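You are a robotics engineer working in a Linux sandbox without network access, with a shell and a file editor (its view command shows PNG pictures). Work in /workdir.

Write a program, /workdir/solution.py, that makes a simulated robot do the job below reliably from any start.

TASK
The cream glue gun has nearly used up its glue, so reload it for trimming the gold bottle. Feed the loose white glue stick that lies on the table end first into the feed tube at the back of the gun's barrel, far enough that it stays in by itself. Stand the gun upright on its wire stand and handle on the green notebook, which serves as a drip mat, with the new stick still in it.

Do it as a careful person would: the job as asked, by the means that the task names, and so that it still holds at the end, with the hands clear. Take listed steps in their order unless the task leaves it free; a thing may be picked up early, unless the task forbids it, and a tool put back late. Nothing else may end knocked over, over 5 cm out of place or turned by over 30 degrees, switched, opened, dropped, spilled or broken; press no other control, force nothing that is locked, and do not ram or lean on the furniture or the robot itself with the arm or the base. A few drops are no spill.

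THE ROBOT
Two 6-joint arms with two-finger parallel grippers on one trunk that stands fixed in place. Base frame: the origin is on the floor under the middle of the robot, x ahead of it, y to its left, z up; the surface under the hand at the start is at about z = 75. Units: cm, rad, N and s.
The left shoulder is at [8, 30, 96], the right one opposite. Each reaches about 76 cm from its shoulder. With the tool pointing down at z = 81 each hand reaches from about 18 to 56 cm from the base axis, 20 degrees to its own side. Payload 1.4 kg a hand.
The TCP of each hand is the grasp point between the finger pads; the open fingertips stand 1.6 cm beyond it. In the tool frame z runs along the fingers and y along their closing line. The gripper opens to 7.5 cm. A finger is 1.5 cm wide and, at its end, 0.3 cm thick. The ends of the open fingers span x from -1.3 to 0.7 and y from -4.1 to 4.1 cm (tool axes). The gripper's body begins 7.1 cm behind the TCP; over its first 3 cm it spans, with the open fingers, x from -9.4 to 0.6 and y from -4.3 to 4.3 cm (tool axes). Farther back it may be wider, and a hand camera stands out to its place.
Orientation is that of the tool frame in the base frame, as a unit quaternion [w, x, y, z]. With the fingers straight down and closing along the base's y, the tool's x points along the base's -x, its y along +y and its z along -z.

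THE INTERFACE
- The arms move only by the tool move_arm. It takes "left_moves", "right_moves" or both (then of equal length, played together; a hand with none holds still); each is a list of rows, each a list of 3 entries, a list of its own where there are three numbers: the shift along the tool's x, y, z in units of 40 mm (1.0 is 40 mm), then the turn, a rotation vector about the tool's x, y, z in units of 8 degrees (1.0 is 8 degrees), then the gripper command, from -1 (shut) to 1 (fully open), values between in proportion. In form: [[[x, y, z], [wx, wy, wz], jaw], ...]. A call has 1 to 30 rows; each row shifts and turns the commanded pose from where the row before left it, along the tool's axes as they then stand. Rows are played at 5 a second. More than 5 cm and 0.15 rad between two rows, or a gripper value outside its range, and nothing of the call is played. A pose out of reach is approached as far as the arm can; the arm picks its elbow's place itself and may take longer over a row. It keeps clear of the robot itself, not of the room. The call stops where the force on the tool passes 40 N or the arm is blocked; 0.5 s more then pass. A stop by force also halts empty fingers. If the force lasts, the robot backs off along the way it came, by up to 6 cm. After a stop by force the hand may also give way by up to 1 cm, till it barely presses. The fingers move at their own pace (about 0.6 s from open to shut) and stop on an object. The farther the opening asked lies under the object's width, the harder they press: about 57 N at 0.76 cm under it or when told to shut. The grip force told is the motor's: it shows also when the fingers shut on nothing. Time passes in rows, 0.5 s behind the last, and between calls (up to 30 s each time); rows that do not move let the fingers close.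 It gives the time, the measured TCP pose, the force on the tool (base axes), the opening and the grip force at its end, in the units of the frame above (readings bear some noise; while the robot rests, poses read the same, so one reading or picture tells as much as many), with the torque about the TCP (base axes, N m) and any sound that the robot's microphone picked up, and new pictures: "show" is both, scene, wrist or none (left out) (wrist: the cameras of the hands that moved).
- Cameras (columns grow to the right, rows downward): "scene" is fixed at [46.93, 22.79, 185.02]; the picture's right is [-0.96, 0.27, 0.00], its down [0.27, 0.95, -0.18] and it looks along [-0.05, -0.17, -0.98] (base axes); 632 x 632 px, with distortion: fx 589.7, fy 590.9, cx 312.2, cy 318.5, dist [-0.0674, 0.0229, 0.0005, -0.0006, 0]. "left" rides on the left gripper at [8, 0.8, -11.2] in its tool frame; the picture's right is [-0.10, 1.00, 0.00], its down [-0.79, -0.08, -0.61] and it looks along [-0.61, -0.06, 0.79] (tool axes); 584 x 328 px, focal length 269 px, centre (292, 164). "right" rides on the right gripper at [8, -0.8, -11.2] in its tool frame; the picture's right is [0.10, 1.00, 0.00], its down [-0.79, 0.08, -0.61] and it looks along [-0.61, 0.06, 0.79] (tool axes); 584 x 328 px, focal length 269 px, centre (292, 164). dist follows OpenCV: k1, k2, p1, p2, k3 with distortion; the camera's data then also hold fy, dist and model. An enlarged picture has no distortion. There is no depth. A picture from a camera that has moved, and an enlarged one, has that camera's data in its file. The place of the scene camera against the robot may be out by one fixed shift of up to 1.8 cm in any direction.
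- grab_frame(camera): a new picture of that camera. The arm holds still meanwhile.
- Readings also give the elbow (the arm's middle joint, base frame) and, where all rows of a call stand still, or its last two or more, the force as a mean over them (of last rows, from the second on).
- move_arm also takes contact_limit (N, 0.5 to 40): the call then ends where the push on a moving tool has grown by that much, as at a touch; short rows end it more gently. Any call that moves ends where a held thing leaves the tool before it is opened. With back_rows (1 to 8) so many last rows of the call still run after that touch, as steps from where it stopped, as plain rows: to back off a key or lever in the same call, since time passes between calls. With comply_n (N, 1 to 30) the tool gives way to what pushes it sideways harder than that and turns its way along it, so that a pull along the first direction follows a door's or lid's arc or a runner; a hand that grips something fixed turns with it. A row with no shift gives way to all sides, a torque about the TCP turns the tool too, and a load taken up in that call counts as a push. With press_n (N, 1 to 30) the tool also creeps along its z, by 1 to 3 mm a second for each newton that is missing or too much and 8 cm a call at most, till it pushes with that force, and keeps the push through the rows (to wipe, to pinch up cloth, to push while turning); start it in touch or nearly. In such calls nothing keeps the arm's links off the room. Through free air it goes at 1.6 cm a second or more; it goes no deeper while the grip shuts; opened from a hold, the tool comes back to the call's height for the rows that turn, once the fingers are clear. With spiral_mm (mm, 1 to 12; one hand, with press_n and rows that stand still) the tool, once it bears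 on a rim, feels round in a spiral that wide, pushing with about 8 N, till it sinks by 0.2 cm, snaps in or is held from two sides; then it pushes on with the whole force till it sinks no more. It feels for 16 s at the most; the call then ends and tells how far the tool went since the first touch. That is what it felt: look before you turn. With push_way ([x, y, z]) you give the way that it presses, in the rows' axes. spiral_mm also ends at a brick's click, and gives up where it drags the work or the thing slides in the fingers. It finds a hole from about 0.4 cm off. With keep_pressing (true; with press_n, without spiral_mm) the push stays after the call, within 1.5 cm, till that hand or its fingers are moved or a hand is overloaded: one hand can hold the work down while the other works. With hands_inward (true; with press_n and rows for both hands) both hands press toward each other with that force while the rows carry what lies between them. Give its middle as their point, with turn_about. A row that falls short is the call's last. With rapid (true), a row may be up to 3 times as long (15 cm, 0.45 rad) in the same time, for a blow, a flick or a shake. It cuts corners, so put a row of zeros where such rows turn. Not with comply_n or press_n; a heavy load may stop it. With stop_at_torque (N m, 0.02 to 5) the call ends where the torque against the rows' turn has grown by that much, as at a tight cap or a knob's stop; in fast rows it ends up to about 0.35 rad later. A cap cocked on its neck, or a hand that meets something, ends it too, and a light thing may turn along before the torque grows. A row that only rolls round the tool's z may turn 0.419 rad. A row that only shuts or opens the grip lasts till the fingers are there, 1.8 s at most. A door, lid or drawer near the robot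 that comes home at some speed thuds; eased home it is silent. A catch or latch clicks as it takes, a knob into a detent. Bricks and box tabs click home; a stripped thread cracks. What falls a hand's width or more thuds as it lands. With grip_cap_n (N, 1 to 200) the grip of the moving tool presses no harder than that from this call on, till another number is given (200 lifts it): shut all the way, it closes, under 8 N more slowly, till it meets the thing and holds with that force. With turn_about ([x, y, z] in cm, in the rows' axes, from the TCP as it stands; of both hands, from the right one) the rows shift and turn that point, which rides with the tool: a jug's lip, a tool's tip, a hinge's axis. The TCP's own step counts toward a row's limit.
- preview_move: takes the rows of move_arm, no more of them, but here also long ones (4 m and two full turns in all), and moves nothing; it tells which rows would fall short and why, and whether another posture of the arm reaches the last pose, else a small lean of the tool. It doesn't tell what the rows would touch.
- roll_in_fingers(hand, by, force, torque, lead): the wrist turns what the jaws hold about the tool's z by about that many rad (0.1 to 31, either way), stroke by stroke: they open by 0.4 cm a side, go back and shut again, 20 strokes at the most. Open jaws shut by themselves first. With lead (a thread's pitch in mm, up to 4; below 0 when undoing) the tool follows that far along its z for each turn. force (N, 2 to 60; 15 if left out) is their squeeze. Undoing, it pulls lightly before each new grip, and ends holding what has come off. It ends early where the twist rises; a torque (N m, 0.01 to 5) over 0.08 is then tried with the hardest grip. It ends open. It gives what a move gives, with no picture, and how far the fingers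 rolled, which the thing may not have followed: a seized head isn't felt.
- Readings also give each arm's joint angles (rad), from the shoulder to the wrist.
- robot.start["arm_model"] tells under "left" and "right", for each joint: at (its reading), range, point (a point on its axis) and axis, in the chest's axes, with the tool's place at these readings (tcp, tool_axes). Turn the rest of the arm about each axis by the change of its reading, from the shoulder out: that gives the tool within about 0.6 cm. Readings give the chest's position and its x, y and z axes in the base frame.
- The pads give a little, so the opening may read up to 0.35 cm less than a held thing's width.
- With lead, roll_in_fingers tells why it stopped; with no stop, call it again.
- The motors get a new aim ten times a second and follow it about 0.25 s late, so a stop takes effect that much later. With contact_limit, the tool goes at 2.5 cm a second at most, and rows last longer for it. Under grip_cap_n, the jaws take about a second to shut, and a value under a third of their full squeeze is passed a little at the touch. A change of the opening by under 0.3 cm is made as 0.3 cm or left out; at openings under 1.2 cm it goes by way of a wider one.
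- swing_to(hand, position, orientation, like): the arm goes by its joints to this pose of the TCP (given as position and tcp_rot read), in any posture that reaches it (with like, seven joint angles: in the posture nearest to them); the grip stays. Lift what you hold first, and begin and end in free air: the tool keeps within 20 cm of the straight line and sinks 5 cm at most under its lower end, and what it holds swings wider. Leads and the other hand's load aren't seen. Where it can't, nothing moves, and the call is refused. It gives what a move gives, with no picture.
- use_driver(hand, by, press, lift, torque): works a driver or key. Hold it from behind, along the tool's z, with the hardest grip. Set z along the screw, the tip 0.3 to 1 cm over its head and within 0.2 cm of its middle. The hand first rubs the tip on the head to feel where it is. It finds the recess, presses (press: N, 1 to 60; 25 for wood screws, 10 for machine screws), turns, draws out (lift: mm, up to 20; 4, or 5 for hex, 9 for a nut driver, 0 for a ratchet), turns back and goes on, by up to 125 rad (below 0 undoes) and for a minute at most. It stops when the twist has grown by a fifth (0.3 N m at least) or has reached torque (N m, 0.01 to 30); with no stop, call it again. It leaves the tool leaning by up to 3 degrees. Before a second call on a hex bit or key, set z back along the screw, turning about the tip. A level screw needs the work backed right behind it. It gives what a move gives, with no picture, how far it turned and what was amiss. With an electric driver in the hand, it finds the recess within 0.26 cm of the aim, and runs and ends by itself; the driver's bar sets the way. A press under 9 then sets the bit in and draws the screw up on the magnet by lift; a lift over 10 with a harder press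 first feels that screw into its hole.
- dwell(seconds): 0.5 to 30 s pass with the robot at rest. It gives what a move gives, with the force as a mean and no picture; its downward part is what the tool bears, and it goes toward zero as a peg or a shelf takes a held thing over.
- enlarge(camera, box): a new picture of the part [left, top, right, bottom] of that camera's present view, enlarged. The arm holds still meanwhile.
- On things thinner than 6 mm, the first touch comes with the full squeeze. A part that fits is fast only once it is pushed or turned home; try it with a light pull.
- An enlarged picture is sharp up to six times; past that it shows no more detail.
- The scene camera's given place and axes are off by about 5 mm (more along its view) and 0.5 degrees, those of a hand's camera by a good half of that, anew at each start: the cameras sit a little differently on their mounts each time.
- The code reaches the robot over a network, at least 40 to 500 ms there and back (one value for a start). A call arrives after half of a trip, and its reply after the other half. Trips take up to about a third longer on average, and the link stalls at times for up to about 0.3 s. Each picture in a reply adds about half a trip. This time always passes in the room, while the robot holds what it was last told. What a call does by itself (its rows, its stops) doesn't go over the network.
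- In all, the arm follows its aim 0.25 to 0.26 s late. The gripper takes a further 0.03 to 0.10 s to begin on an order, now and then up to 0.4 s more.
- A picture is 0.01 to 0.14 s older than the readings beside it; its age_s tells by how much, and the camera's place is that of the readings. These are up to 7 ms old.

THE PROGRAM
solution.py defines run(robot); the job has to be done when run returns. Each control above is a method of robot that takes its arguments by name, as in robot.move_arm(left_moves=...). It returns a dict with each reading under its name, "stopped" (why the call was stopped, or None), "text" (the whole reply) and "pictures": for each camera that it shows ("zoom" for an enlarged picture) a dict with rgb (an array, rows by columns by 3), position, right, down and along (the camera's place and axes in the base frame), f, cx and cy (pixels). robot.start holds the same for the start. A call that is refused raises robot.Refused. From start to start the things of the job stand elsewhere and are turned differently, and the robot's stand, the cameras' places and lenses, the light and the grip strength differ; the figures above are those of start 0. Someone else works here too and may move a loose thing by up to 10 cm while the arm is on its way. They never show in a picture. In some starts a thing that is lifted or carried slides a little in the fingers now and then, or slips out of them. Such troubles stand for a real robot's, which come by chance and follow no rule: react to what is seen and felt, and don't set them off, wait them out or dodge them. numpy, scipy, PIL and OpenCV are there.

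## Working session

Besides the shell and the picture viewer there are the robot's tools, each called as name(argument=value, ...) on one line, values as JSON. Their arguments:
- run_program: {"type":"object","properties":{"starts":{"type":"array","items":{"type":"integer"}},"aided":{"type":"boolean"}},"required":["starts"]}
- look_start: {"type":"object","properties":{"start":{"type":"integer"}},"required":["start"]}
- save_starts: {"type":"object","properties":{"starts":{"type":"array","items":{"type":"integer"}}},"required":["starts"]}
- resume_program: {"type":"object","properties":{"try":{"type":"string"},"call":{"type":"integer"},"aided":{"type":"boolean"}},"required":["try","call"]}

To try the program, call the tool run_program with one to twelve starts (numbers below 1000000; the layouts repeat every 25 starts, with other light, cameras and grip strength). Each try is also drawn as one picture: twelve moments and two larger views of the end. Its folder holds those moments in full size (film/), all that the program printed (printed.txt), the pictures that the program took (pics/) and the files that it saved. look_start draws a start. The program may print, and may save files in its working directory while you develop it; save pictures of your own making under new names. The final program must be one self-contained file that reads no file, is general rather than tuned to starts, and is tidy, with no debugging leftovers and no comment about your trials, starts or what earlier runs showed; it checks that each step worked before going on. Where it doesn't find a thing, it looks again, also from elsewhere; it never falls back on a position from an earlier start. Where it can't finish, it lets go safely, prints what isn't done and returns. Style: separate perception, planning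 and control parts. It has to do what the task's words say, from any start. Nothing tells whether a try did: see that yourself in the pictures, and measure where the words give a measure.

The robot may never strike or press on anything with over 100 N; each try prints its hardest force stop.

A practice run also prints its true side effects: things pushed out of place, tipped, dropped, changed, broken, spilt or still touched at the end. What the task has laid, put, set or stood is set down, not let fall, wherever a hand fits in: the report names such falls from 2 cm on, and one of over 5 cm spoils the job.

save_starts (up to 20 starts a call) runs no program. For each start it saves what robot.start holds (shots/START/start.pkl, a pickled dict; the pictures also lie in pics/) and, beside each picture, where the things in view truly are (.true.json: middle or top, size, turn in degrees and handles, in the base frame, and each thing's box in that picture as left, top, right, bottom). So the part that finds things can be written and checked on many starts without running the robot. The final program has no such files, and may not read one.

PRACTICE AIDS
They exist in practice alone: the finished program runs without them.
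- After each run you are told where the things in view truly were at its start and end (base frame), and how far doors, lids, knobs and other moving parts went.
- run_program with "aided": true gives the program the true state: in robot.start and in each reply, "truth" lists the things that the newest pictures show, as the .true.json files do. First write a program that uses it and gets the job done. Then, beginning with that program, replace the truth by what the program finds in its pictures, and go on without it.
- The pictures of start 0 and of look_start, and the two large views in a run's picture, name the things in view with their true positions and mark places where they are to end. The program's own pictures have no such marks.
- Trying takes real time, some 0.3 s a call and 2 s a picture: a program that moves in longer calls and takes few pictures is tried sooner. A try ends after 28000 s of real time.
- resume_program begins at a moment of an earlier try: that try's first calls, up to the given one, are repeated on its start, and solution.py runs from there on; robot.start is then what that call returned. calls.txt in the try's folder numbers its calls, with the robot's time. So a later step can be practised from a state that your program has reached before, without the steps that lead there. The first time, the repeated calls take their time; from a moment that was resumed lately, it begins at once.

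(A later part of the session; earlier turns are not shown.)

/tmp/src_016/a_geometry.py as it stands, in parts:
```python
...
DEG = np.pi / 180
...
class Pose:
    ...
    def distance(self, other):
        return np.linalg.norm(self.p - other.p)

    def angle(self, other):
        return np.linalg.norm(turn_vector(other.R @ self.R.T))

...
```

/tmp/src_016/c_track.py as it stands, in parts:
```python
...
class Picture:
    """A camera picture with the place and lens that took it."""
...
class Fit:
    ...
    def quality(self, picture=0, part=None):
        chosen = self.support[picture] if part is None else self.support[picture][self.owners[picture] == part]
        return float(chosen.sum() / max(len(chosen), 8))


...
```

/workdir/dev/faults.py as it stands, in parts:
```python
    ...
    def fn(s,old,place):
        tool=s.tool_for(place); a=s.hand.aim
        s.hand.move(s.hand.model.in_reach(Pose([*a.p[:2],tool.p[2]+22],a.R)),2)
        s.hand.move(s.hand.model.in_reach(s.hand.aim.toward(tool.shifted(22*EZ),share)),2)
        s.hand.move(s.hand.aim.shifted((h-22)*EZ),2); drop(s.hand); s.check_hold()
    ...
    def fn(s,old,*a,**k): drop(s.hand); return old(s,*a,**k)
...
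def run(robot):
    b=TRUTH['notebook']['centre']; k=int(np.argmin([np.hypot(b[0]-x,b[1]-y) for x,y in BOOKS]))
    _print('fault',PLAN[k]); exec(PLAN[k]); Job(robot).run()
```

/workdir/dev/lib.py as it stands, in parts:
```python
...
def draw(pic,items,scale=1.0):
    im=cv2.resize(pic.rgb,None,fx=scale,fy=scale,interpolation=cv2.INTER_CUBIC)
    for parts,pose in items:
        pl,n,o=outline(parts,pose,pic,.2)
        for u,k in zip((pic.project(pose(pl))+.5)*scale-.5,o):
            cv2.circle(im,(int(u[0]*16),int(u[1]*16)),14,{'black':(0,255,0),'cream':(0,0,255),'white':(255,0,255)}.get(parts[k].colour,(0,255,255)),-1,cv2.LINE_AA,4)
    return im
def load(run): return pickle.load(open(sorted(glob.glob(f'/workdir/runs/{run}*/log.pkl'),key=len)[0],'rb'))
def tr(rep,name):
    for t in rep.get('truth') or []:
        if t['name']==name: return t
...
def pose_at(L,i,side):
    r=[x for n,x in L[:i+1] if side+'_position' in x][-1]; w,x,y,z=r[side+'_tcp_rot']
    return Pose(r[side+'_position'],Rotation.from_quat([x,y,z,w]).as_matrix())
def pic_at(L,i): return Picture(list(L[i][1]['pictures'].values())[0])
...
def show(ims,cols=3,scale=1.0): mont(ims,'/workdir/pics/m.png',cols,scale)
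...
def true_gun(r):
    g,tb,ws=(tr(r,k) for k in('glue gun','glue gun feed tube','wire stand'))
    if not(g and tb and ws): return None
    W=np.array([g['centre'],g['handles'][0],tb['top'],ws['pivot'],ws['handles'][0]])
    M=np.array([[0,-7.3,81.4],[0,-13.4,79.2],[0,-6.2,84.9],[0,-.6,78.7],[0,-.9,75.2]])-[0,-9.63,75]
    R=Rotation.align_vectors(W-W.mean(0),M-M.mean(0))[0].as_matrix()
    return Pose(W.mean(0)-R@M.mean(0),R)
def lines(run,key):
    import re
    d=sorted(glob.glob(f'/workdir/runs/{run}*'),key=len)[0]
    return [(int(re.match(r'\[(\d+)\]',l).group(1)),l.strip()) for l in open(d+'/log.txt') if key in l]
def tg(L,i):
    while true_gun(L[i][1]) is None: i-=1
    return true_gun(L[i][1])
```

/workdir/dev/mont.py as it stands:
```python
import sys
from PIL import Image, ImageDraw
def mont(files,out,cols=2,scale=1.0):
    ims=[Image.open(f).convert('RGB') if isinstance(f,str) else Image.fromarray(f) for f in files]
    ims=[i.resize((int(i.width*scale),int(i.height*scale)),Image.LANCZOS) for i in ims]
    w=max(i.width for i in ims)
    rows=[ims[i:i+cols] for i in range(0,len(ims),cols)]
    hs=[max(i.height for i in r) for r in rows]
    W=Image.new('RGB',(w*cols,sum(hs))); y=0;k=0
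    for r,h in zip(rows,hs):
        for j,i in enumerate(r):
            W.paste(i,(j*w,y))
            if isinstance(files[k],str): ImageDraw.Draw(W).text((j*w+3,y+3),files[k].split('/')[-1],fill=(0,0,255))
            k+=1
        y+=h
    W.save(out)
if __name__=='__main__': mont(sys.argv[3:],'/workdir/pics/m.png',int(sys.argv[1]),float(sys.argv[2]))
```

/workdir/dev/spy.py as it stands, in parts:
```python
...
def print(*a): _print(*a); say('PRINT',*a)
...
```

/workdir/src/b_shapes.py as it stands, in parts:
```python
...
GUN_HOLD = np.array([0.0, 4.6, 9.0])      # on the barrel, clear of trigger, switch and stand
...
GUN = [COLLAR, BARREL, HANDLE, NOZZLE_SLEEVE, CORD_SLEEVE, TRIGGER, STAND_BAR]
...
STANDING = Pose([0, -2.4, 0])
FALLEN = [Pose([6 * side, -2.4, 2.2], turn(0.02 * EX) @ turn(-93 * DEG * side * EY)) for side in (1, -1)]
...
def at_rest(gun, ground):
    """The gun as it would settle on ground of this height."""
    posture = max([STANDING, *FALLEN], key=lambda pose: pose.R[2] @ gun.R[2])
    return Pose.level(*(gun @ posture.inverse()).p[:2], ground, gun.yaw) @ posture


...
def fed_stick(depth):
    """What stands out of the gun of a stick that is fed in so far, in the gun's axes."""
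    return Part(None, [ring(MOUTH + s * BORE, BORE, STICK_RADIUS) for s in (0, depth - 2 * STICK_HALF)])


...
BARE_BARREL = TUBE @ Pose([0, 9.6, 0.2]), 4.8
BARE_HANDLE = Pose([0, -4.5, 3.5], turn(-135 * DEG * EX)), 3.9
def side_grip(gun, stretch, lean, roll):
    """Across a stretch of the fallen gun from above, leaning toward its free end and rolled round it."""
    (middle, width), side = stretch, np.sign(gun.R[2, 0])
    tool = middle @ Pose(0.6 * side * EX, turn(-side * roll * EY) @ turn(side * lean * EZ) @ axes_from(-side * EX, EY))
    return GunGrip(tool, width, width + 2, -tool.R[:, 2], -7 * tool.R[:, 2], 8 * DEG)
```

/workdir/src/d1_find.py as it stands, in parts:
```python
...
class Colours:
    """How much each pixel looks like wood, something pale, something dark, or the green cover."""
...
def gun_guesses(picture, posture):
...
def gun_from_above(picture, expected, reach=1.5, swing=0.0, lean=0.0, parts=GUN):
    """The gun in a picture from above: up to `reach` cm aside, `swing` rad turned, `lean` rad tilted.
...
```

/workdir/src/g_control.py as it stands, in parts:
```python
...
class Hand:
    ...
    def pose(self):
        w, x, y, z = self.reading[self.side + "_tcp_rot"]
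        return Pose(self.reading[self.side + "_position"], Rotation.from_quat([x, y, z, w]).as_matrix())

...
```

View /workdir/pics/m.png

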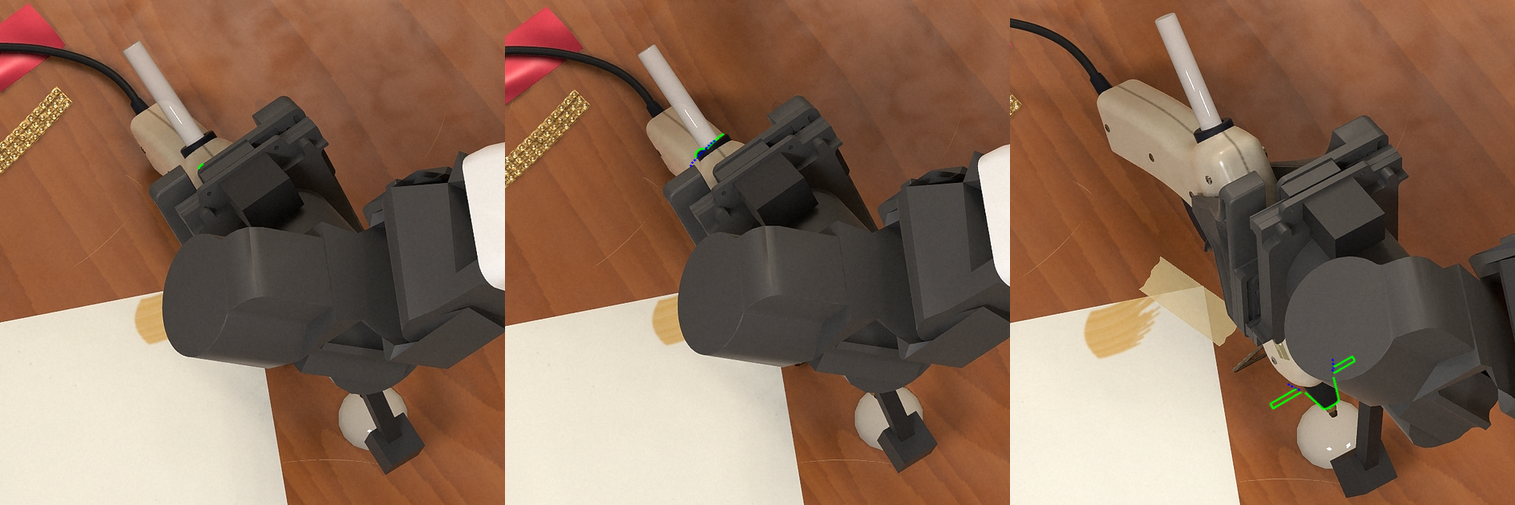

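```bash
cd /workdir/dev; cat > t1.py <<'E'
from lib import *
import os
for d in sorted(glob.glob('/workdir/runs/01[4568]_start*')):
    run=os.path.basename(d)
    if not os.path.exists(d+'/log.pkl'): continue
    L=load(run)
    dn=lines(run,'down'); ps=lines(run,'] push'); tp=[l for l in lines(run,'] tip') if l[1].count('[')>3]
    if not dn or not ps: continue
    i=dn[-1][0]; P=pose_at(L,i,'right')
    print(run,dn[-1][1][5:],'z',round(P.p[2],2),'roll',round(np.arcsin(P.R[2,1])/DEG),'lean',round(np.arcsin(P.R[2,0])/DEG),'gaps',[pose and [x for n,x in L[:j+1] if 'right_position' in x][-1]['right_finger_gap'] for j,pose in ps][::2],'F',max(float(l.split()[2]) for j,l in ps),tp[-1][1].split(']')[2])
L=load('018_start55')
show([pic_at(L,i).rgb for i in (94,113,122,134,135,148)],3,.8)
E
python3 t1.py
```

```text
015_start1 down -0.05 -0.09 0.46 z 76.4 roll 0 lean 29 gaps [0.99, 0.99, 0.99, 0.99] F 10.95  [4.14 0.35 4.28
015_start10 down 0.46 0.15 -0.27 z 77.02 roll 1 lean 28 gaps [1.01, 1.01, 1.01, 1.01, 1.01, 1.01, 1.01, 1.01, 1.01, 1.01] F 18.01  [4.5  0.16 2.96
015_start11 down -0.16 0.02 0.69 z 76.51 roll 0 lean 29 gaps [0.99, 0.99, 0.99, 0.99, 0.99] F 12.82  [ 4.25 -0.02  3.65
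015_start12 down 0.13 -0.21 0.91 z 76.61 roll 0 lean 29 gaps [1.01, 1.01, 1.01, 1.01] F 10.72  [4.19 0.05 3.65
015_start3 down -0.08 0.06 0.57 z 76.6 roll 0 lean 29 gaps [0.99, 0.99, 0.99, 0.99] F 13.19  [4.02 0.34 4.2 
015_start8 down 0.17 0.15 -0.0 z 76.9 roll 0 lean 28 gaps [1.0, 1.0, 1.0, 1.0, 1.0] F 14.0  [ 4.38 -0.02  3.27
015_start9 down -0.07 0.11 0.87 z 76.66 roll 6 lean 29 gaps [0.99, 0.99, 0.99, 0.99] F 8.67  [ 4.23 -0.    3.33
016_start25 down 0.5 0.0 0.41 z 76.59 roll 1 lean 28 gaps [0.99, 0.99, 0.99, 0.99, 0.99] F 12.0  [ 4.24 -0.06  3.64
016_start26 down 0.14 -0.06 0.43 z 76.38 roll 0 lean 29 gaps [0.99, 0.99, 0.99, 0.99, 0.99] F 14.9  [ 4.1  -0.08  4.22
016_start27 down 0.03 0.06 -0.01 z 76.82 roll 0 lean 28 gaps [1.0, 1.0, 1.0, 1.0] F 12.7  [4.37 0.07 3.43
016_start28 down 0.13 0.01 -0.02 z 76.65 roll 0 lean 29 gaps [0.99, 0.99, 0.99, 0.99, 0.99] F 14.46  [ 4.52 -0.1   3.69
016_start29 down 0.07 -0.16 0.28 z 76.72 roll 0 lean 28 gaps [0.99, 0.99, 0.99, 0.99] F 11.93  [ 4.45 -0.01  3.91
016_start30 down -0.05 0.02 0.63 z 77.28 roll 0 lean 29 gaps [0.99, 0.99, 0.99, 0.99] F 11.67  [ 4.26 -0.3   3.81
016_start31 down 0.63 -0.17 0.33 z 76.86 roll 1 lean 28 gaps [0.99, 0.99, 0.99, 0.99, 0.99] F 10.59  [ 4.57 -0.02  3.99
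016_start32 down 0.08 -0.08 -0.07 z 76.05 roll 0 lean 28 gaps [0.99, 0.99, 0.99, 0.99] F 11.12  [4.46 0.02 3.58
016_start33 down 0.35 0.03 0.15 z 76.86 roll 1 lean 28 gaps [1.01, 1.01, 1.01, 1.01] F 11.84  [4.32 0.11 3.54
016_start34 down 0.03 -0.06 0.23 z 76.69 roll 0 lean 28 gaps [0.99, 0.99, 0.99, 0.99, 0.99] F 10.91  [4.5  0.02 3.31
016_start35 down 0.23 0.04 0.15 z 76.99 roll 0 lean 28 gaps [1.0, 1.0, 1.0, 1.0] F 12.3  [4.4  0.22 3.32
016_start36 down 0.09 -0.1 0.3 z 76.92 roll 0 lean 29 gaps [1.0, 1.0, 1.0, 1.0] F 10.02  [4.32 0.01 3.66
018_start50 down 0.15 0.16 0.37 z 77.0 roll 0 lean 29 gaps [0.95, 0.95, 0.95, 0.95] F 11.29  [ 4.17 -0.31  3.8 
018_start51 down 0.04 -0.04 0.59 z 76.34 roll 0 lean 29 gaps [1.01, 1.01, 1.01, 1.01] F 12.78  [4.13 0.   4.45
018_start52 down 0.07 0.04 0.12 z 76.82 roll 0 lean 28 gaps [1.0, 1.0, 1.0, 1.0] F 12.1  [4.36 0.12 3.61
018_start53  down 0.06 -0.03 0.44 z 76.6 roll 0 lean 29 gaps [0.99, 0.99, 0.99, 0.99, 0.99] F 12.0  [ 4.23 -0.27  4.06
018_start54 down 0.21 -0.16 0.39 z 76.72 roll 1 lean 28 gaps [0.99, 0.99, 0.99, 0.99, 0.99, 0.99] F 10.0  [ 4.41 -0.02  3.98
018_start55 down -0.11 0.12 1.24 z 78.36 roll 0 lean 30 gaps [0.79, 0.79, 0.75, 0.0] F 13.61  [ 3.99 -0.22  4.42
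018_start56 down 0.11 -0.09 0.54 z 76.87 roll 0 lean 28 gaps [1.01, 1.01, 1.01, 1.01, 1.01] F 11.45  [ 4.31 -0.    4.12
018_start58  down 0.09 -0.01 -0.13 z 76.41 roll 0 lean 28 gaps [0.99, 0.99, 0.99, 0.99] F 12.0  [ 4.49 -0.27  3.42
018_start59 down -0.07 -0.06 0.3 z 76.95 roll 0 lean 29 gaps [1.0, 1.0, 1.0, 1.0, 1.0, 0.92, 0.95, 0.95] F 13.44  [ 4.44 -0.28  3.4 
```

View /workdir/pics/m.png

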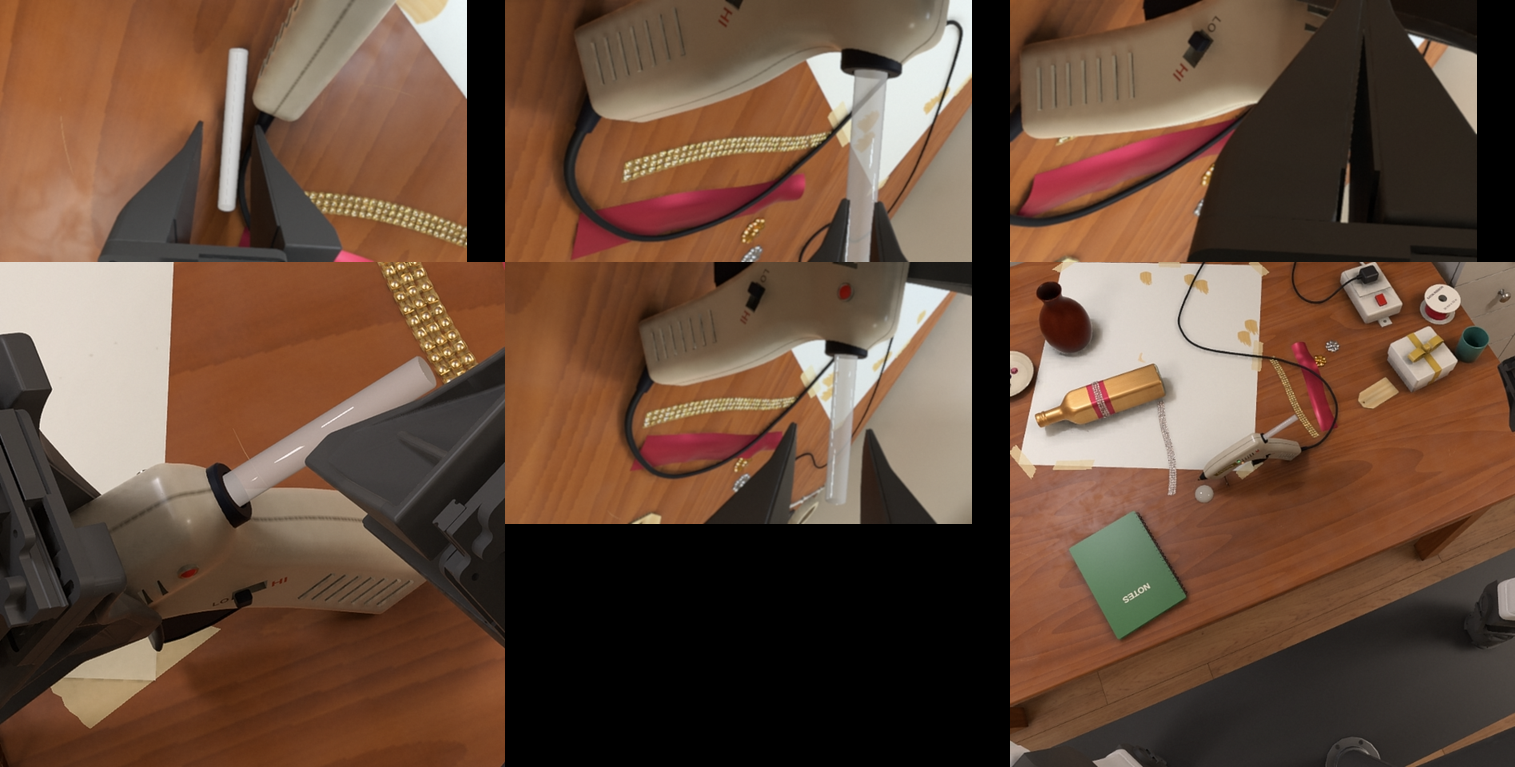

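```bash
cd /workdir/dev; cat > t1.py <<'E'
from lib import *
L=load('018_start55')
ims=[]
for i in (4,148):
    pic=pic_at(L,i); c=Colours(pic)
    G=tg(L,i); print(G.p,G.yaw/DEG)
    gs=gun_guesses(pic,STANDING)
    for g in gs:
        for parts in (GUN,GUN+[fed_stick(2.85)]):
            f=gun_from_above(pic,g,parts=parts); print(g.p,g.yaw/DEG,round(f.quality(),2),f.pose.p,f.pose.yaw/DEG)
    for po in FALLEN:
        for g in gun_guesses(pic,po):
            f=gun_from_above(pic,g); print('F',g.p,g.yaw/DEG,round(f.quality(),2))
    cr=lambda im: cv2.resize(im[120:330,200:410],None,fx=3,fy=3)
    ims+=[draw(pic,[(GUN,g) for g in gs],3)[360:990,600:1230],cr(np.dstack([c.pale*255]*3).astype(np.uint8)),cr(np.dstack([c.dark*255,c.wood*255,0*c.dark]).astype(np.uint8))]
show(ims,3,.8)
E
python3 t1.py
```

```text
[52.   -9.63 75.  ] 0.0
[60.41 37.41 75.  ] -95.0 0.1 [60.78 37.04 75.  ] -96.06871617691692
[60.41 37.41 75.  ] -95.0 0.13 [59.37 36.69 75.  ] -93.66803500478339
[ 53.6 -10.   75. ] -0.0 0.51 [52.58 -9.65 75.  ] 0.15361393710288093
[ 53.6 -10.   75. ] -0.0 0.5 [52.58 -9.66 75.  ] 0.14250516928389112
[ 59.78 -55.57  75.  ] 35.0 0.12 [ 61.41 -55.84  75.  ] 34.61931323303154
[ 59.78 -55.57  75.  ] 35.0 0.12 [ 61.41 -55.84  75.  ] 34.61931323303154
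F [ 81.16 -63.65  77.2 ] -64.99999999999999 0.13
F [ 85.48 -37.2   77.2 ] 119.99999999999999 0.16
F [ 52.78 -52.03  77.2 ] -165.0 0.06
F [ 89.54 -52.15  77.2 ] 135.0 0.15
F [ 56.06 -59.81  77.2 ] 35.0 0.09
F [ 79.62 -52.03  77.2 ] 165.0 0.14
[53.48 -9.35 75.02] -1.9035531597268338
[ 69.2  -51.52  75.  ] -149.99999999999997 0.14 [ 70.11 -51.95  75.  ] -151.40827397368358
[ 69.2  -51.52  75.  ] -149.99999999999997 0.14 [ 70.11 -51.95  75.  ] -151.42590194047665
[55.22 -4.44 75.  ] 170.0 0.2 [54.53 -3.69 75.  ] 170.78534075864692
[55.22 -4.44 75.  ] 170.0 0.2 [54.52 -3.69 75.  ] 170.82951070944992
[82.01 32.61 75.  ] -95.0 0.09 [81.76 33.2  75.  ] -98.27026951765906
[82.01 32.61 75.  ] -95.0 0.11 [83.22 32.2  75.  ] -96.96376146505172
F [ 71.14 -51.85  77.2 ] 45.0 0.16
F [ 81.16 -63.65  77.2 ] -64.99999999999999 0.13
F [ 85.48 -37.2   77.2 ] 119.99999999999999 0.15
F [ 89.54 -52.15  77.2 ] 135.0 0.15
F [ 64.92 -58.29  77.2 ] 55.0 0.15
F [ 66.31 -17.22  77.2 ] 115.0 0.14
```

View /workdir/pics/m.png

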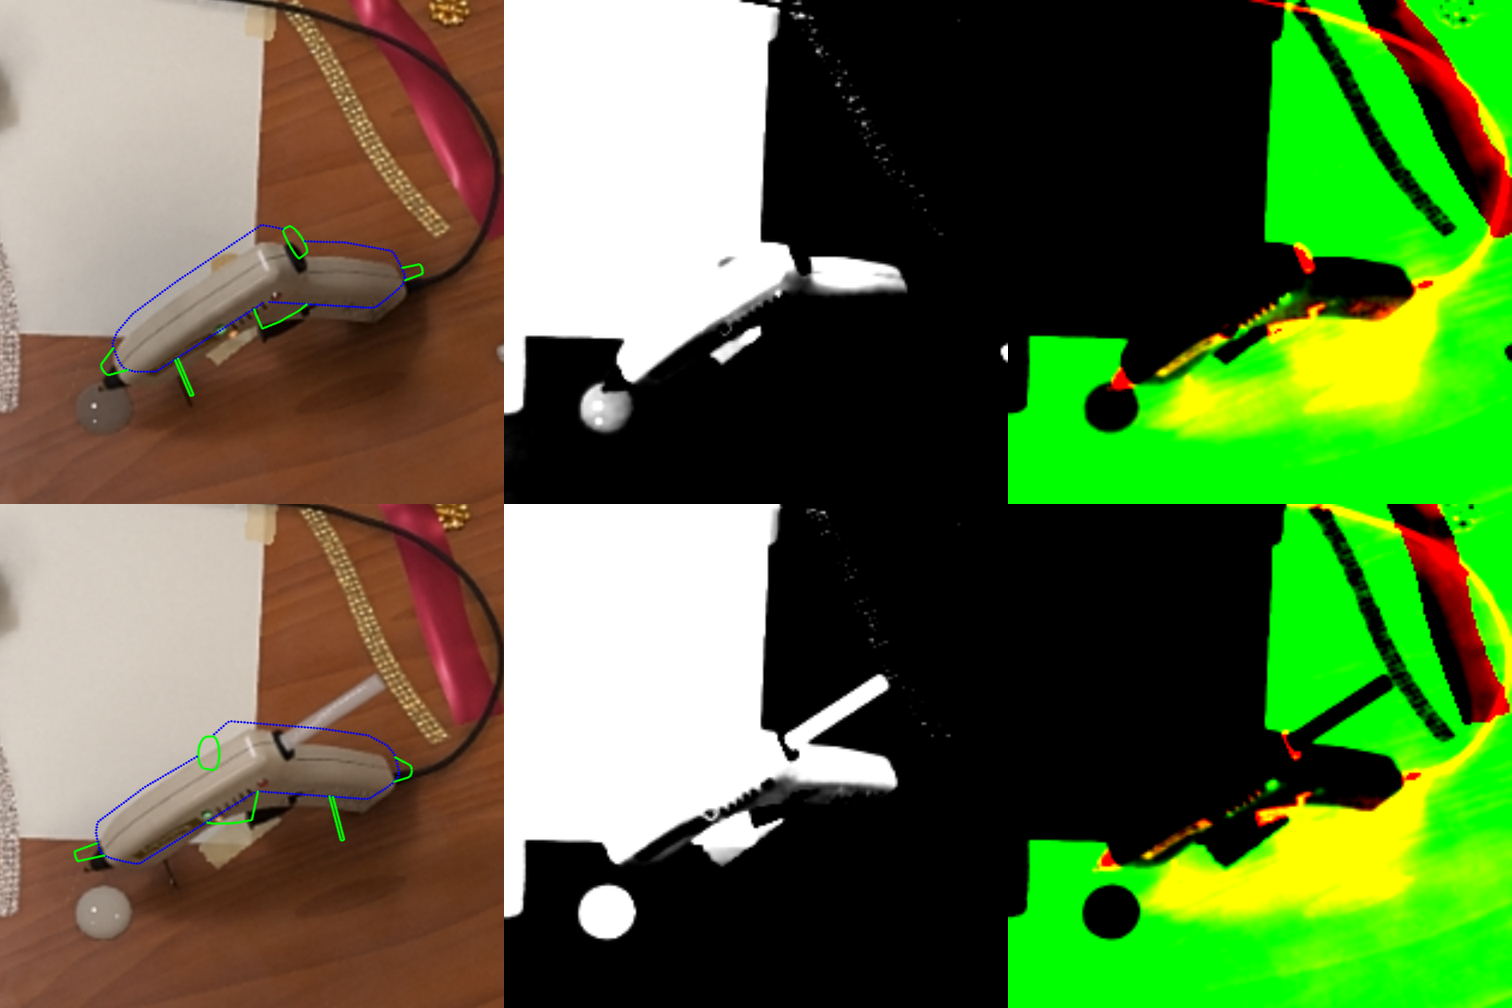

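```bash
cd /workdir; ls shots | tr '\n' ' '; ls shots/0 shots/0/pics; ls dev
```

```text
0 1 10 11 12 2 3 4 5 6 7 8 9 shots/0:
pics
start.pkl

shots/0/pics:
000_left.json
000_left.png
000_left.true.json
000_right.json
000_right.png
000_right.true.json
000_scene.json
000_scene.png
000_scene.true.json
base.py
e1.py
e12.py
e13.py
e2.py
e3.py
e4.py
e5.py
e6.py
e7.py
e8.py
e9.py
ev.py
faults.py
kin.py
lib.py
mk.sh
mont.py
none.py
p1.py
p2.py
p3.py
p4.py
p5.py
plan1.py
r1.py
spy.py
sub.py
t1.py
t10.py
t11.py
t12.py
t13.py
t14.py
t15.py
t16.py
t17.py
t18.py
t19.py
t2.py
t20.py
t3.py
t30.py
t31.py
t32.py
t33.py
t34.py
t35.py
t4.py
t40.py
t41.py
t42.py
t43.py
t44.py
t45.py
t46.py
t47.py
t48.py
t49.py
t5.py
t6.py
t7.py
t8.py
t9.py
```

save_starts(starts=[75,76,77,78,79,80,81,82,83,84,85,86,87,100,101,102,103,104,105,106])

```text
shots/75: start.pkl, pics/000_scene.true.json, pics/000_right.true.json, pics/000_left.true.json
shots/76: start.pkl, pics/000_scene.true.json, pics/000_right.true.json, pics/000_left.true.json
shots/77: start.pkl, pics/000_scene.true.json, pics/000_right.true.json, pics/000_left.true.json
shots/78: start.pkl, pics/000_scene.true.json, pics/000_right.true.json, pics/000_left.true.json
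shots/79: start.pkl, pics/000_scene.true.json, pics/000_right.true.json, pics/000_left.true.json
shots/80: start.pkl, pics/000_scene.true.json, pics/000_right.true.json, pics/000_left.true.json
shots/81: start.pkl, pics/000_scene.true.json, pics/000_right.true.json, pics/000_left.true.json
shots/82: start.pkl, pics/000_scene.true.json, pics/000_right.true.json, pics/000_left.true.json
shots/83: start.pkl, pics/000_scene.true.json, pics/000_right.true.json, pics/000_left.true.json
shots/84: start.pkl, pics/000_scene.true.json, pics/000_right.true.json, pics/000_left.true.json
shots/85: start.pkl, pics/000_scene.true.json, pics/000_right.true.json, pics/000_left.true.json
shots/86: start.pkl, pics/000_scene.true.json, pics/000_right.true.json, pics/000_left.true.json
shots/87: start.pkl, pics/000_scene.true.json, pics/000_right.true.json, pics/000_left.true.json
shots/100: start.pkl, pics/000_scene.true.json, pics/000_right.true.json, pics/000_left.true.json
shots/101: start.pkl, pics/000_scene.true.json, pics/000_right.true.json, pics/000_left.true.json
shots/102: start.pkl, pics/000_scene.true.json, pics/000_right.true.json, pics/000_left.true.json
shots/103: start.pkl, pics/000_scene.true.json, pics/000_right.true.json, pics/000_left.true.json
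shots/104: start.pkl, pics/000_scene.true.json, pics/000_right.true.json, pics/000_left.true.json
shots/105: start.pkl, pics/000_scene.true.json, pics/000_right.true.json, pics/000_left.true.json
shots/106: start.pkl, pics/000_scene.true.json, pics/000_right.true.json, pics/000_left.true.json
```

save_starts(starts=[107,108,109,110,111,112,125,126,127,128,129,130,131,132,133,134,135,136,137])

```text
shots/107: start.pkl, pics/000_scene.true.json, pics/000_right.true.json, pics/000_left.true.json
shots/108: start.pkl, pics/000_scene.true.json, pics/000_right.true.json, pics/000_left.true.json
shots/109: start.pkl, pics/000_scene.true.json, pics/000_right.true.json, pics/000_left.true.json
shots/110: start.pkl, pics/000_scene.true.json, pics/000_right.true.json, pics/000_left.true.json
shots/111: start.pkl, pics/000_scene.true.json, pics/000_right.true.json, pics/000_left.true.json
shots/112: start.pkl, pics/000_scene.true.json, pics/000_right.true.json, pics/000_left.true.json
shots/125: start.pkl, pics/000_scene.true.json, pics/000_right.true.json, pics/000_left.true.json
shots/126: start.pkl, pics/000_scene.true.json, pics/000_right.true.json, pics/000_left.true.json
shots/127: start.pkl, pics/000_scene.true.json, pics/000_right.true.json, pics/000_left.true.json
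shots/128: start.pkl, pics/000_scene.true.json, pics/000_right.true.json, pics/000_left.true.json
shots/129: start.pkl, pics/000_scene.true.json, pics/000_right.true.json, pics/000_left.true.json
shots/130: start.pkl, pics/000_scene.true.json, pics/000_right.true.json, pics/000_left.true.json
shots/131: start.pkl, pics/000_scene.true.json, pics/000_right.true.json, pics/000_left.true.json
shots/132: start.pkl, pics/000_scene.true.json, pics/000_right.true.json, pics/000_left.true.json
shots/133: start.pkl, pics/000_scene.true.json, pics/000_right.true.json, pics/000_left.true.json
shots/134: start.pkl, pics/000_scene.true.json, pics/000_right.true.json, pics/000_left.true.json
shots/135: start.pkl, pics/000_scene.true.json, pics/000_right.true.json, pics/000_left.true.json
shots/136: start.pkl, pics/000_scene.true.json, pics/000_right.true.json, pics/000_left.true.json
shots/137: start.pkl, pics/000_scene.true.json, pics/000_right.true.json, pics/000_left.true.json
```

```bash
cd /workdir/dev; cat > ds.py <<'E'
# dataset of whole scene pictures with truth
from lib import *
import os
D=[]
for d in sorted(glob.glob('/workdir/shots/*'),key=lambda s:int(os.path.basename(s))):
    st=pickle.load(open(d+'/start.pkl','rb')); t=json.load(open(d+'/pics/000_scene.true.json'))
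    t=t if isinstance(t,list) else t.get('things') or list(t.values())[0]
    D.append(('s'+os.path.basename(d),st['pictures']['scene'],{'truth':t},True))
for d in sorted(glob.glob('/workdir/runs/01[2-9]_start*')+glob.glob('/workdir/runs/0[2-9]?_start*')):
    if not os.path.exists(d+'/log.pkl'): continue
    L=load(os.path.basename(d)); last=None
    for i,(n,r) in enumerate(L):
        if n!='grab_frame:scene': continue
        g=true_gun(r)
        if g is None or pose_at(L,i,'left').distance(g)<25 or pose_at(L,i,'right').distance(g)<20: continue
        if last is not None and last.distance(g)<.7: continue
        last=g; D.append((os.path.basename(d)+':%d'%i,r['pictures']['scene'],{'truth':r['truth']},i<6))
pickle.dump(D,open('/workdir/ds.pkl','wb')); print(len(D),sum(d[3] for d in D), sum(true_gun(d[2]) is None for d in D))
print(D[0][2]['truth'][:3])
E
time python3 ds.py
```

```text
119 88 1
[{'name': 'glue stick', 'centre': [50.0, -27.0, 75.5], 'size': [1.1, 1.1, 10.0], 'yaw': 0.0, 'tilt': 90, 'foot_top_z': [74.9, 76.2], 'box': [216, 153, 235, 201]}, {'name': 'glue gun feed tube', 'top': [57.0, -6.2, 84.9], 'size': [1.3, 1.3], 'yaw': 0.0}, {'name': 'glue gun', 'centre': [57.0, -7.3, 81.4], 'size': [24.0, 3.6, 12.8], 'yaw': -90.0, 'tilt': 0, 'foot_top_z': [75.0, 87.8], 'handles': [[57.0, -13.4, 79.2]], 'box': [194, 221, 232, 340]}]
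real	0m4.642s
user	0m1.422s
sys	0m2.897s
```

```bash
cd /workdir/dev; cat > t1.py <<'E'
from lib import *
import lib
from multiprocessing import Pool
cv2.setNumThreads(1)
D=pickle.load(open('/workdir/ds.pkl','rb'))
def one(k):
    name,p,r,first=D[k]; pic=Picture(p); G=true_gun(r)
    if G is None: return name,None
    po=max([STANDING,*FALLEN],key=lambda q:q.R[2]@G.R[2])
    gs=gun_guesses(pic,po)
    ok=[np.linalg.norm((g(GUN_HOLD)-G(GUN_HOLD))[:2])<3.5 and g.angle(G)<20*DEG for g in gs]
    out=[ok.index(True) if any(ok) else -1]
    if first:
        s=tr(r,'glue stick'); b=tr(r,'notebook')
        for t,fn in((s,stick_guesses),(b,book_guesses)):
            if t is None: out.append('hid'); continue
            ok=[np.linalg.norm((g.p-t['centre'])[:2])<3 for g in fn(pic)]; out.append(ok.index(True) if any(ok) else -1)
    return name,out
with Pool(2) as P:
    R=P.map(one,range(len(D)))
for n,o in R:
    if o is None or any(x!=0 for x in o): print(n,o)
E
export OMP_NUM_THREADS=1 OPENBLAS_NUM_THREADS=1; time python3 t1.py
```

```text
s0 [1, 0, 0]
s77 [0, -1, 0]
s112 [1, 0, 0]
s128 [0, 2, 0]
s129 None
s130 [0, 1, 0]
s133 [1, 0, 0]
s137 [1, 0, 0]
012_start1:105 [-1]
018_start50:1 [1, 0, 0]
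018_start52:233 [-1]
018_start53:1 [1, 0, 0]
018_start53:465 [1]
018_start55:1 [1, 0, 0]
018_start55:158 [-1]
real	0m18.087s
user	0m33.417s
sys	0m1.469s
```

```bash
cd /workdir/dev; cat > t2.py <<'E'
from lib import *
D={d[0]:d for d in pickle.load(open('/workdir/ds.pkl','rb'))}
ims=[]
for n in ['s77','s128','s129','s130','012_start1:105','018_start52:233']:
    pic=Picture(D[n][1]); ims.append(pic.rgb); print(n,pic.pose.p,[ (t['name'],t.get('centre'),t.get('box')) for t in D[n][2]['truth'] if 'glue' in t['name'] or 'wire' in t['name']])
show(ims,3,.9)
E
python3 t2.py
```

```text
s77 [ 22.97 -19.37 214.8 ] [('glue stick', [45.0, -27.0, 75.5], [429, 464, 451, 497]), ('glue gun feed tube', None, None), ('glue gun', [52.0, -7.3, 81.4], [389, 311, 461, 432]), ('glue gun trigger', [52.0, -8.4, 79.4], None), ('wire stand', [52.0, -0.8, 76.0], [394, 340, 403, 348])]
s128 [ 57.25   2.26 180.7 ] [('glue stick', [45.0, -27.0, 75.5], [129, 357, 176, 370]), ('glue gun feed tube', None, None), ('glue gun', [52.0, -7.3, 81.4], [184, 404, 336, 439]), ('glue gun trigger', [52.0, -8.4, 79.4], None), ('wire stand', [52.0, -0.8, 76.0], None)]
s129 [ 51.14  12.17 183.15] [('glue stick', [55.0, -27.0, 75.5], [245, 156, 260, 210]), ('glue gun feed tube', None, None), ('glue gun', [62.0, -7.3, 81.4], [211, 229, 243, 359]), ('glue gun trigger', [62.0, -8.4, 79.4], None)]
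s130 [ 30.34   5.97 181.61] [('glue stick', [45.0, -27.0, 75.5], [278, 130, 297, 173]), ('glue gun feed tube', None, None), ('glue gun', [52.0, -7.3, 81.4], [184, 175, 239, 311]), ('glue gun trigger', [52.0, -8.4, 79.4], None), ('wire stand', [52.0, -0.8, 76.0], None)]
012_start1:105 [ 19.97  41.22 216.51] [('glue stick', [1484.6, -794.2, -9997.4], None), ('glue gun feed tube', None, None), ('glue gun', [52.9, -4.9, 81.4], None), ('loaded glue stick', [52.5, -7.9, 87.3], None), ('glue gun trigger', [52.8, -6.1, 79.4], None), ('wire stand', [53.6, 1.5, 76.0], None)]
018_start52:233 [ 13.68 -17.3  176.48] [('glue stick', [42.0, 29.4, 88.2], None), ('glue gun feed tube', None, None), ('glue gun', [40.2, 27.4, 82.0], None), ('glue gun trigger', [41.1, 28.4, 80.1], None), ('wire stand', [34.9, 20.7, 77.0], None), ('glue stick cup', [61.5, -63.5, 78.0], None)]
```

View /workdir/pics/m.png

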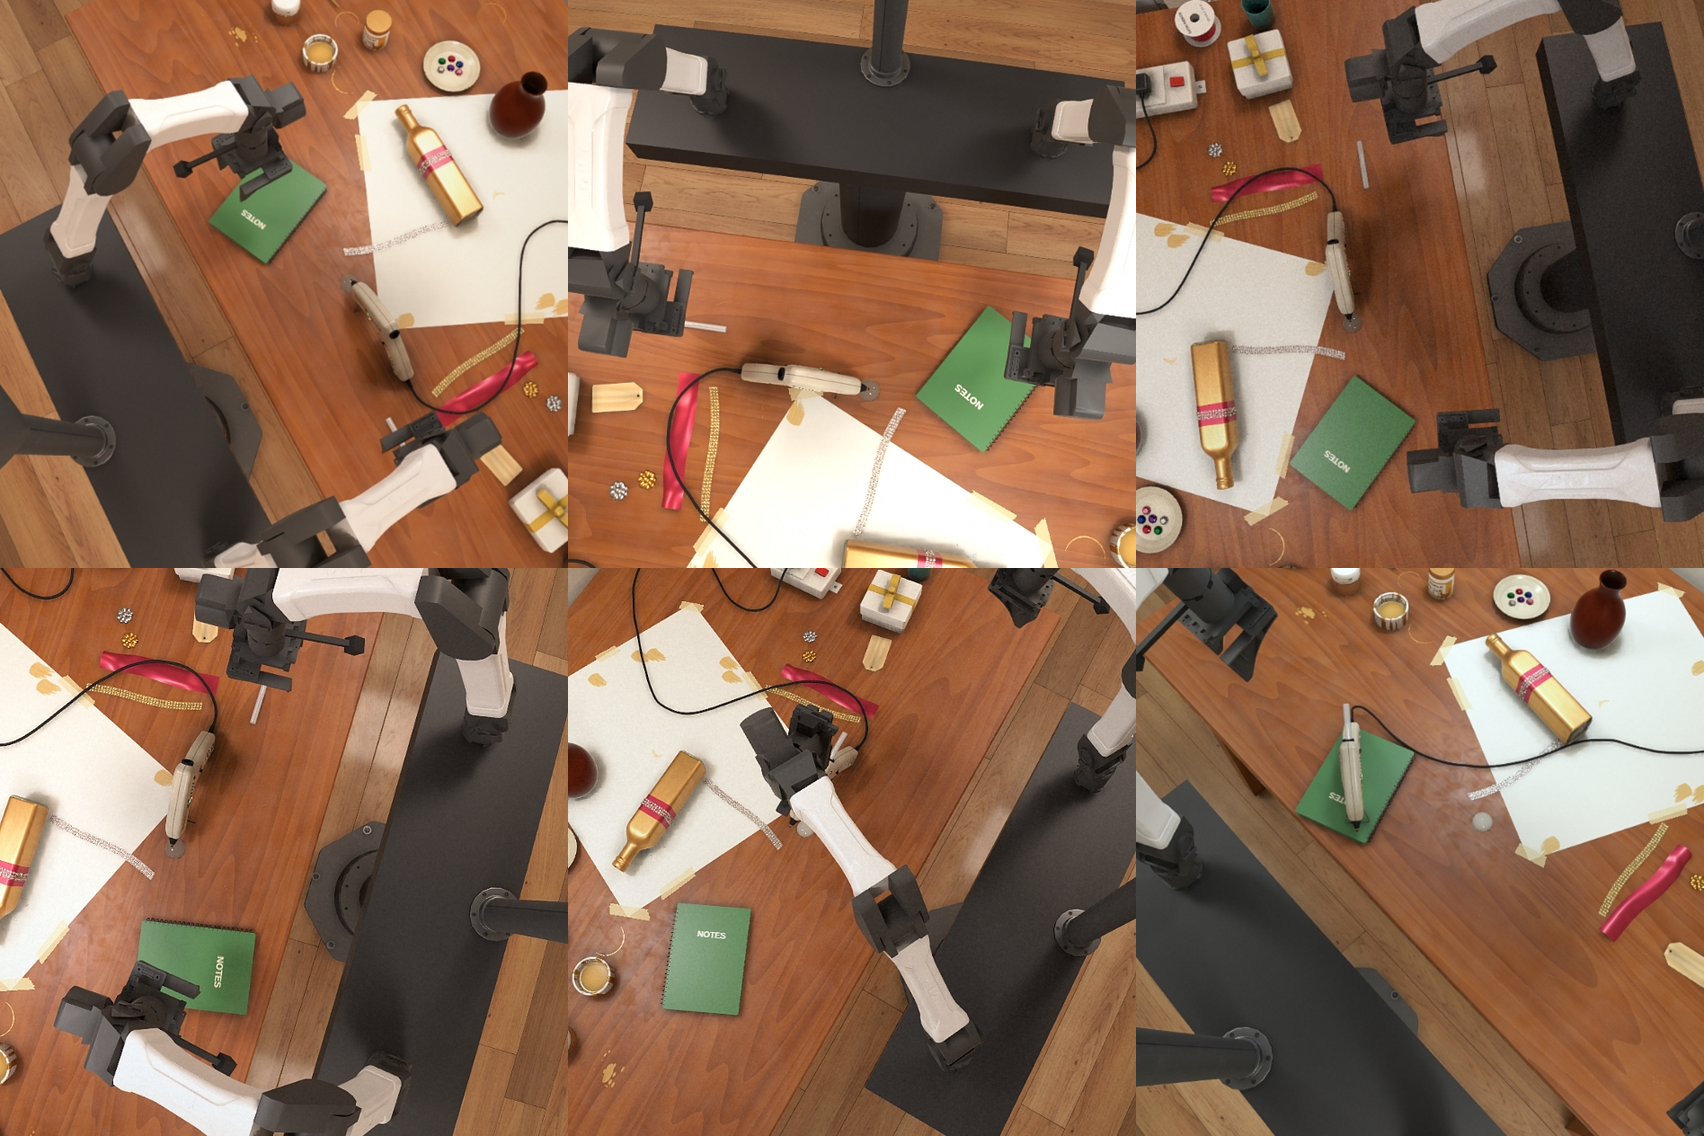

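```bash
cd /workdir/dev; cat > t2.py <<'E'
from lib import *
import os
first=True
for d in sorted(glob.glob('/workdir/runs/01[2-9]_start*')):
    run=os.path.basename(d)
    if not os.path.exists(d+'/log.pkl'): continue
    L=load(run); seq=[]
    for i,(n,r) in enumerate(L):
        w=tr(r,'wire stand')
        if not w: continue
        if first: print(w); first=False
        a=w.get('angle',w.get('at',w.get('value')))
        if not seq or seq[-1][1]!=a: seq.append((i,a))
    if len(seq)>1: print(run,seq[:40])
E
python3 t2.py; grep -v "gauge\|dab\|push\|lower\|rod" ../runs/018_start56/log.txt | cut -c1-170 | sed -n 18,45p
```

```text
{'name': 'wire stand', 'centre': [52.0, -0.8, 76.0], 'handles': [[52.0, -0.9, 75.2]], 'moves': 'turns', 'axis': [1.0, 0.0, 0.0], 'pivot': [52.0, -0.6, 78.7], 'now': -0.0, 'shut_open': [0.0, 62.0]}
[77] held_gun 0.56 [61.43 -6.97 81.5 ] 11.67 0.24 [-0.06  0.24] ([61.0, -7.8, 81.4], 11.0, 0)
[78] stick_depth 1.0 3.85 3.93
[82] book_at 0.64 [60.16 32.83 76.3 ] 91.32 0.99
[82] FAULT lift
[84] TEXT left hand out of reach, approached as far as the arm can: row 4 (row 4: the arm is stretched; short by 0.2 cm and 0.052 rad)
[85] TEXT heard: thud
[86] PRINT Trouble: the glue gun has slipped out of the fingers.
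[93] gun_at 0.49 0.7
[94] righting False [-0.6 -4.5  3.5] [0.74 0.31 0.59] [ 46.07 -15.52  77.2 ] -10.0 93.0
[98] gun_ahead 0.4 [-0.39  0.27  1.17] [ 0.12 -2.52  2.18]
[101] gun_ahead 0.35 [-0.08 -0.   -0.06] [ 0.61 -0.09  0.14]
[104] held_gun 0.39 [71.1  -4.18 76.9 ] -11.6 90.09 [-57.27  -1.82] ([70.7, -5.2, 76.8], -11.0, 91)
[104] PRINT Trouble: the glue gun is not where it was.
[111] gun_at 0.49 0.7
[112] righting False [-0.6 -4.5  3.5] [0.74 0.31 0.59] [ 46.07 -15.52  77.2 ] -10.0 93.0
[116] gun_ahead 0.41 [-0.27  0.37  1.14] [-0.08 -3.08  2.23]
[119] gun_ahead 0.35 [-0.2  -0.12 -0.01] [0.79 0.51 0.04]
[122] held_gun 0.4 [71.09 -4.17 76.91] -11.85 89.7 [-57.24  -2.49] ([70.7, -5.2, 76.8], -11.0, 91)
[122] PRINT Trouble: the glue gun is not where it was.
[129] gun_at 0.49 0.71
[130] righting False [-0.6 -4.5  3.5] [0.74 0.31 0.59] [ 46.07 -15.52  77.2 ] -10.0 93.0
[134] gun_ahead 0.41 [-0.37  0.36  1.21] [-0.27 -2.87  2.12]
[137] gun_ahead 0.36 [-0.12 -0.17 -0.08] [0.75 0.4  0.08]
[141] held_gun 0.4 [71.1  -4.19 76.96] -11.47 91.38 [-57.24  -2.02] ([70.7, -5.2, 76.8], -11.0, 91)
[141] PRINT Trouble: the glue gun is not where it was.
[148] gun_at 0.49 0.71
[149] righting False [-0.6 -4.5  3.5] [0.74 0.31 0.59] [ 46.07 -15.52  77.2 ] -10.0 93.0
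[153] gun_ahead 0.42 [-0.35  0.37  1.21] [-0.32 -2.99  2.13]
```

```bash
cd /workdir/dev; sed -i "s/w.get('angle',w.get('at',w.get('value')))/round(w['now'])/" t2.py; python3 t2.py | tail -n +2; cat > t3.py <<'E'
from lib import *
ims=[]
for run,i,j in (('018_start56',93,104),('018_start53',113,123)):
    L=load(run); G=tg(L,i); pic=pic_at(L,i)
    f=gun_from_above(pic,at_rest(G,75),2.0,8*DEG); print(f.quality(),[round(f.quality(part=k),2) for k in range(7)],[int((f.owners[0]==k).sum()) for k in range(7)])
    grip=side_grip(G,BARE_HANDLE,40*DEG,15*DEG) if '56' in run else side_grip(G,BARE_BARREL,-10*DEG,15*DEG)
    ims+=[draw(pic,[(GUN,f.pose)]),draw(pic_at(L,j),[(GUN+[grip.hand],f.pose)]),pic_at(L,j-3).rgb]
show(ims,3,.85)
E
python3 t3.py
```

```text
012_start1 [(0, 0), (49, 1), (68, 0), (72, 1), (74, 0)]
012_start2 [(0, 0), (72, 1), (78, 0)]
012_start5 [(0, 0), (77, 1), (88, 0), (103, 1), (107, 0)]
012_start7 [(0, 0), (78, 1), (80, 0), (101, 1), (105, 0)]
013_start5 [(0, 0), (81, 1), (88, 0), (90, 1), (94, 0), (117, 1), (119, 0), (209, 3), (210, 5), (211, 0), (266, 5), (267, 9), (268, 12), (269, 10), (270, 9), (273, 8)]
015_start1 [(0, 0), (38, 1), (59, 0), (61, 1), (62, 0), (95, 1), (98, 0)]
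015_start11 [(0, 0), (95, 1)]
015_start8 [(0, 0), (43, 1), (50, 0), (53, 1), (56, 0)]
015_start9 [(0, 0), (22, 1), (53, 0)]
016_start25 [(0, 0), (100, 1), (104, 0)]
016_start26 [(0, 0), (56, 1), (62, 0), (66, 1), (70, 0), (78, 1), (83, 0), (86, 1), (90, 0), (144, 1), (147, 0)]
016_start27 [(0, 0), (89, 1), (91, 0), (109, 1), (111, 0)]
016_start30 [(0, 0), (95, 1)]
016_start31 [(0, 0), (100, 1), (103, 0)]
016_start32 [(0, 0), (104, 1), (106, 0)]
016_start33 [(0, 0), (36, 1), (37, 0), (43, 1), (50, 0), (95, 1), (98, 0)]
017_start29 [(7, 0), (87, 1), (91, 0), (116, 1), (120, 0)]
018_start52 [(0, 0), (55, 1), (68, 0), (131, 1), (133, 2), (134, 3), (135, 8), (136, 15), (137, 22), (138, 62)]
018_start53 [(0, 0), (70, 1), (75, 2), (77, 3), (79, 20), (106, 14), (278, 13), (296, 11), (339, 10), (346, 0), (454, 1), (457, 0)]
018_start54 [(0, 0), (132, 1)]
018_start55 [(0, 0), (129, 1), (143, 0)]
018_start57 [(0, 0), (80, 1), (82, 0)]
018_start58 [(0, 0), (94, 1), (95, 0), (152, 1), (153, 0)]
018_start59 [(0, 0), (172, 1), (175, 0)]
0.4773638635191708 [0.61, 0.13, 0.57, 0.85, 0.48, 0.61, 0.4] [21, 100, 72, 39, 40, 96, 24]
0.4725453244918156 [0.65, 0.38, 0.67, 0.8, 0.7, 0.27, 0.0] [19, 89, 73, 39, 40, 98, 25]
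```

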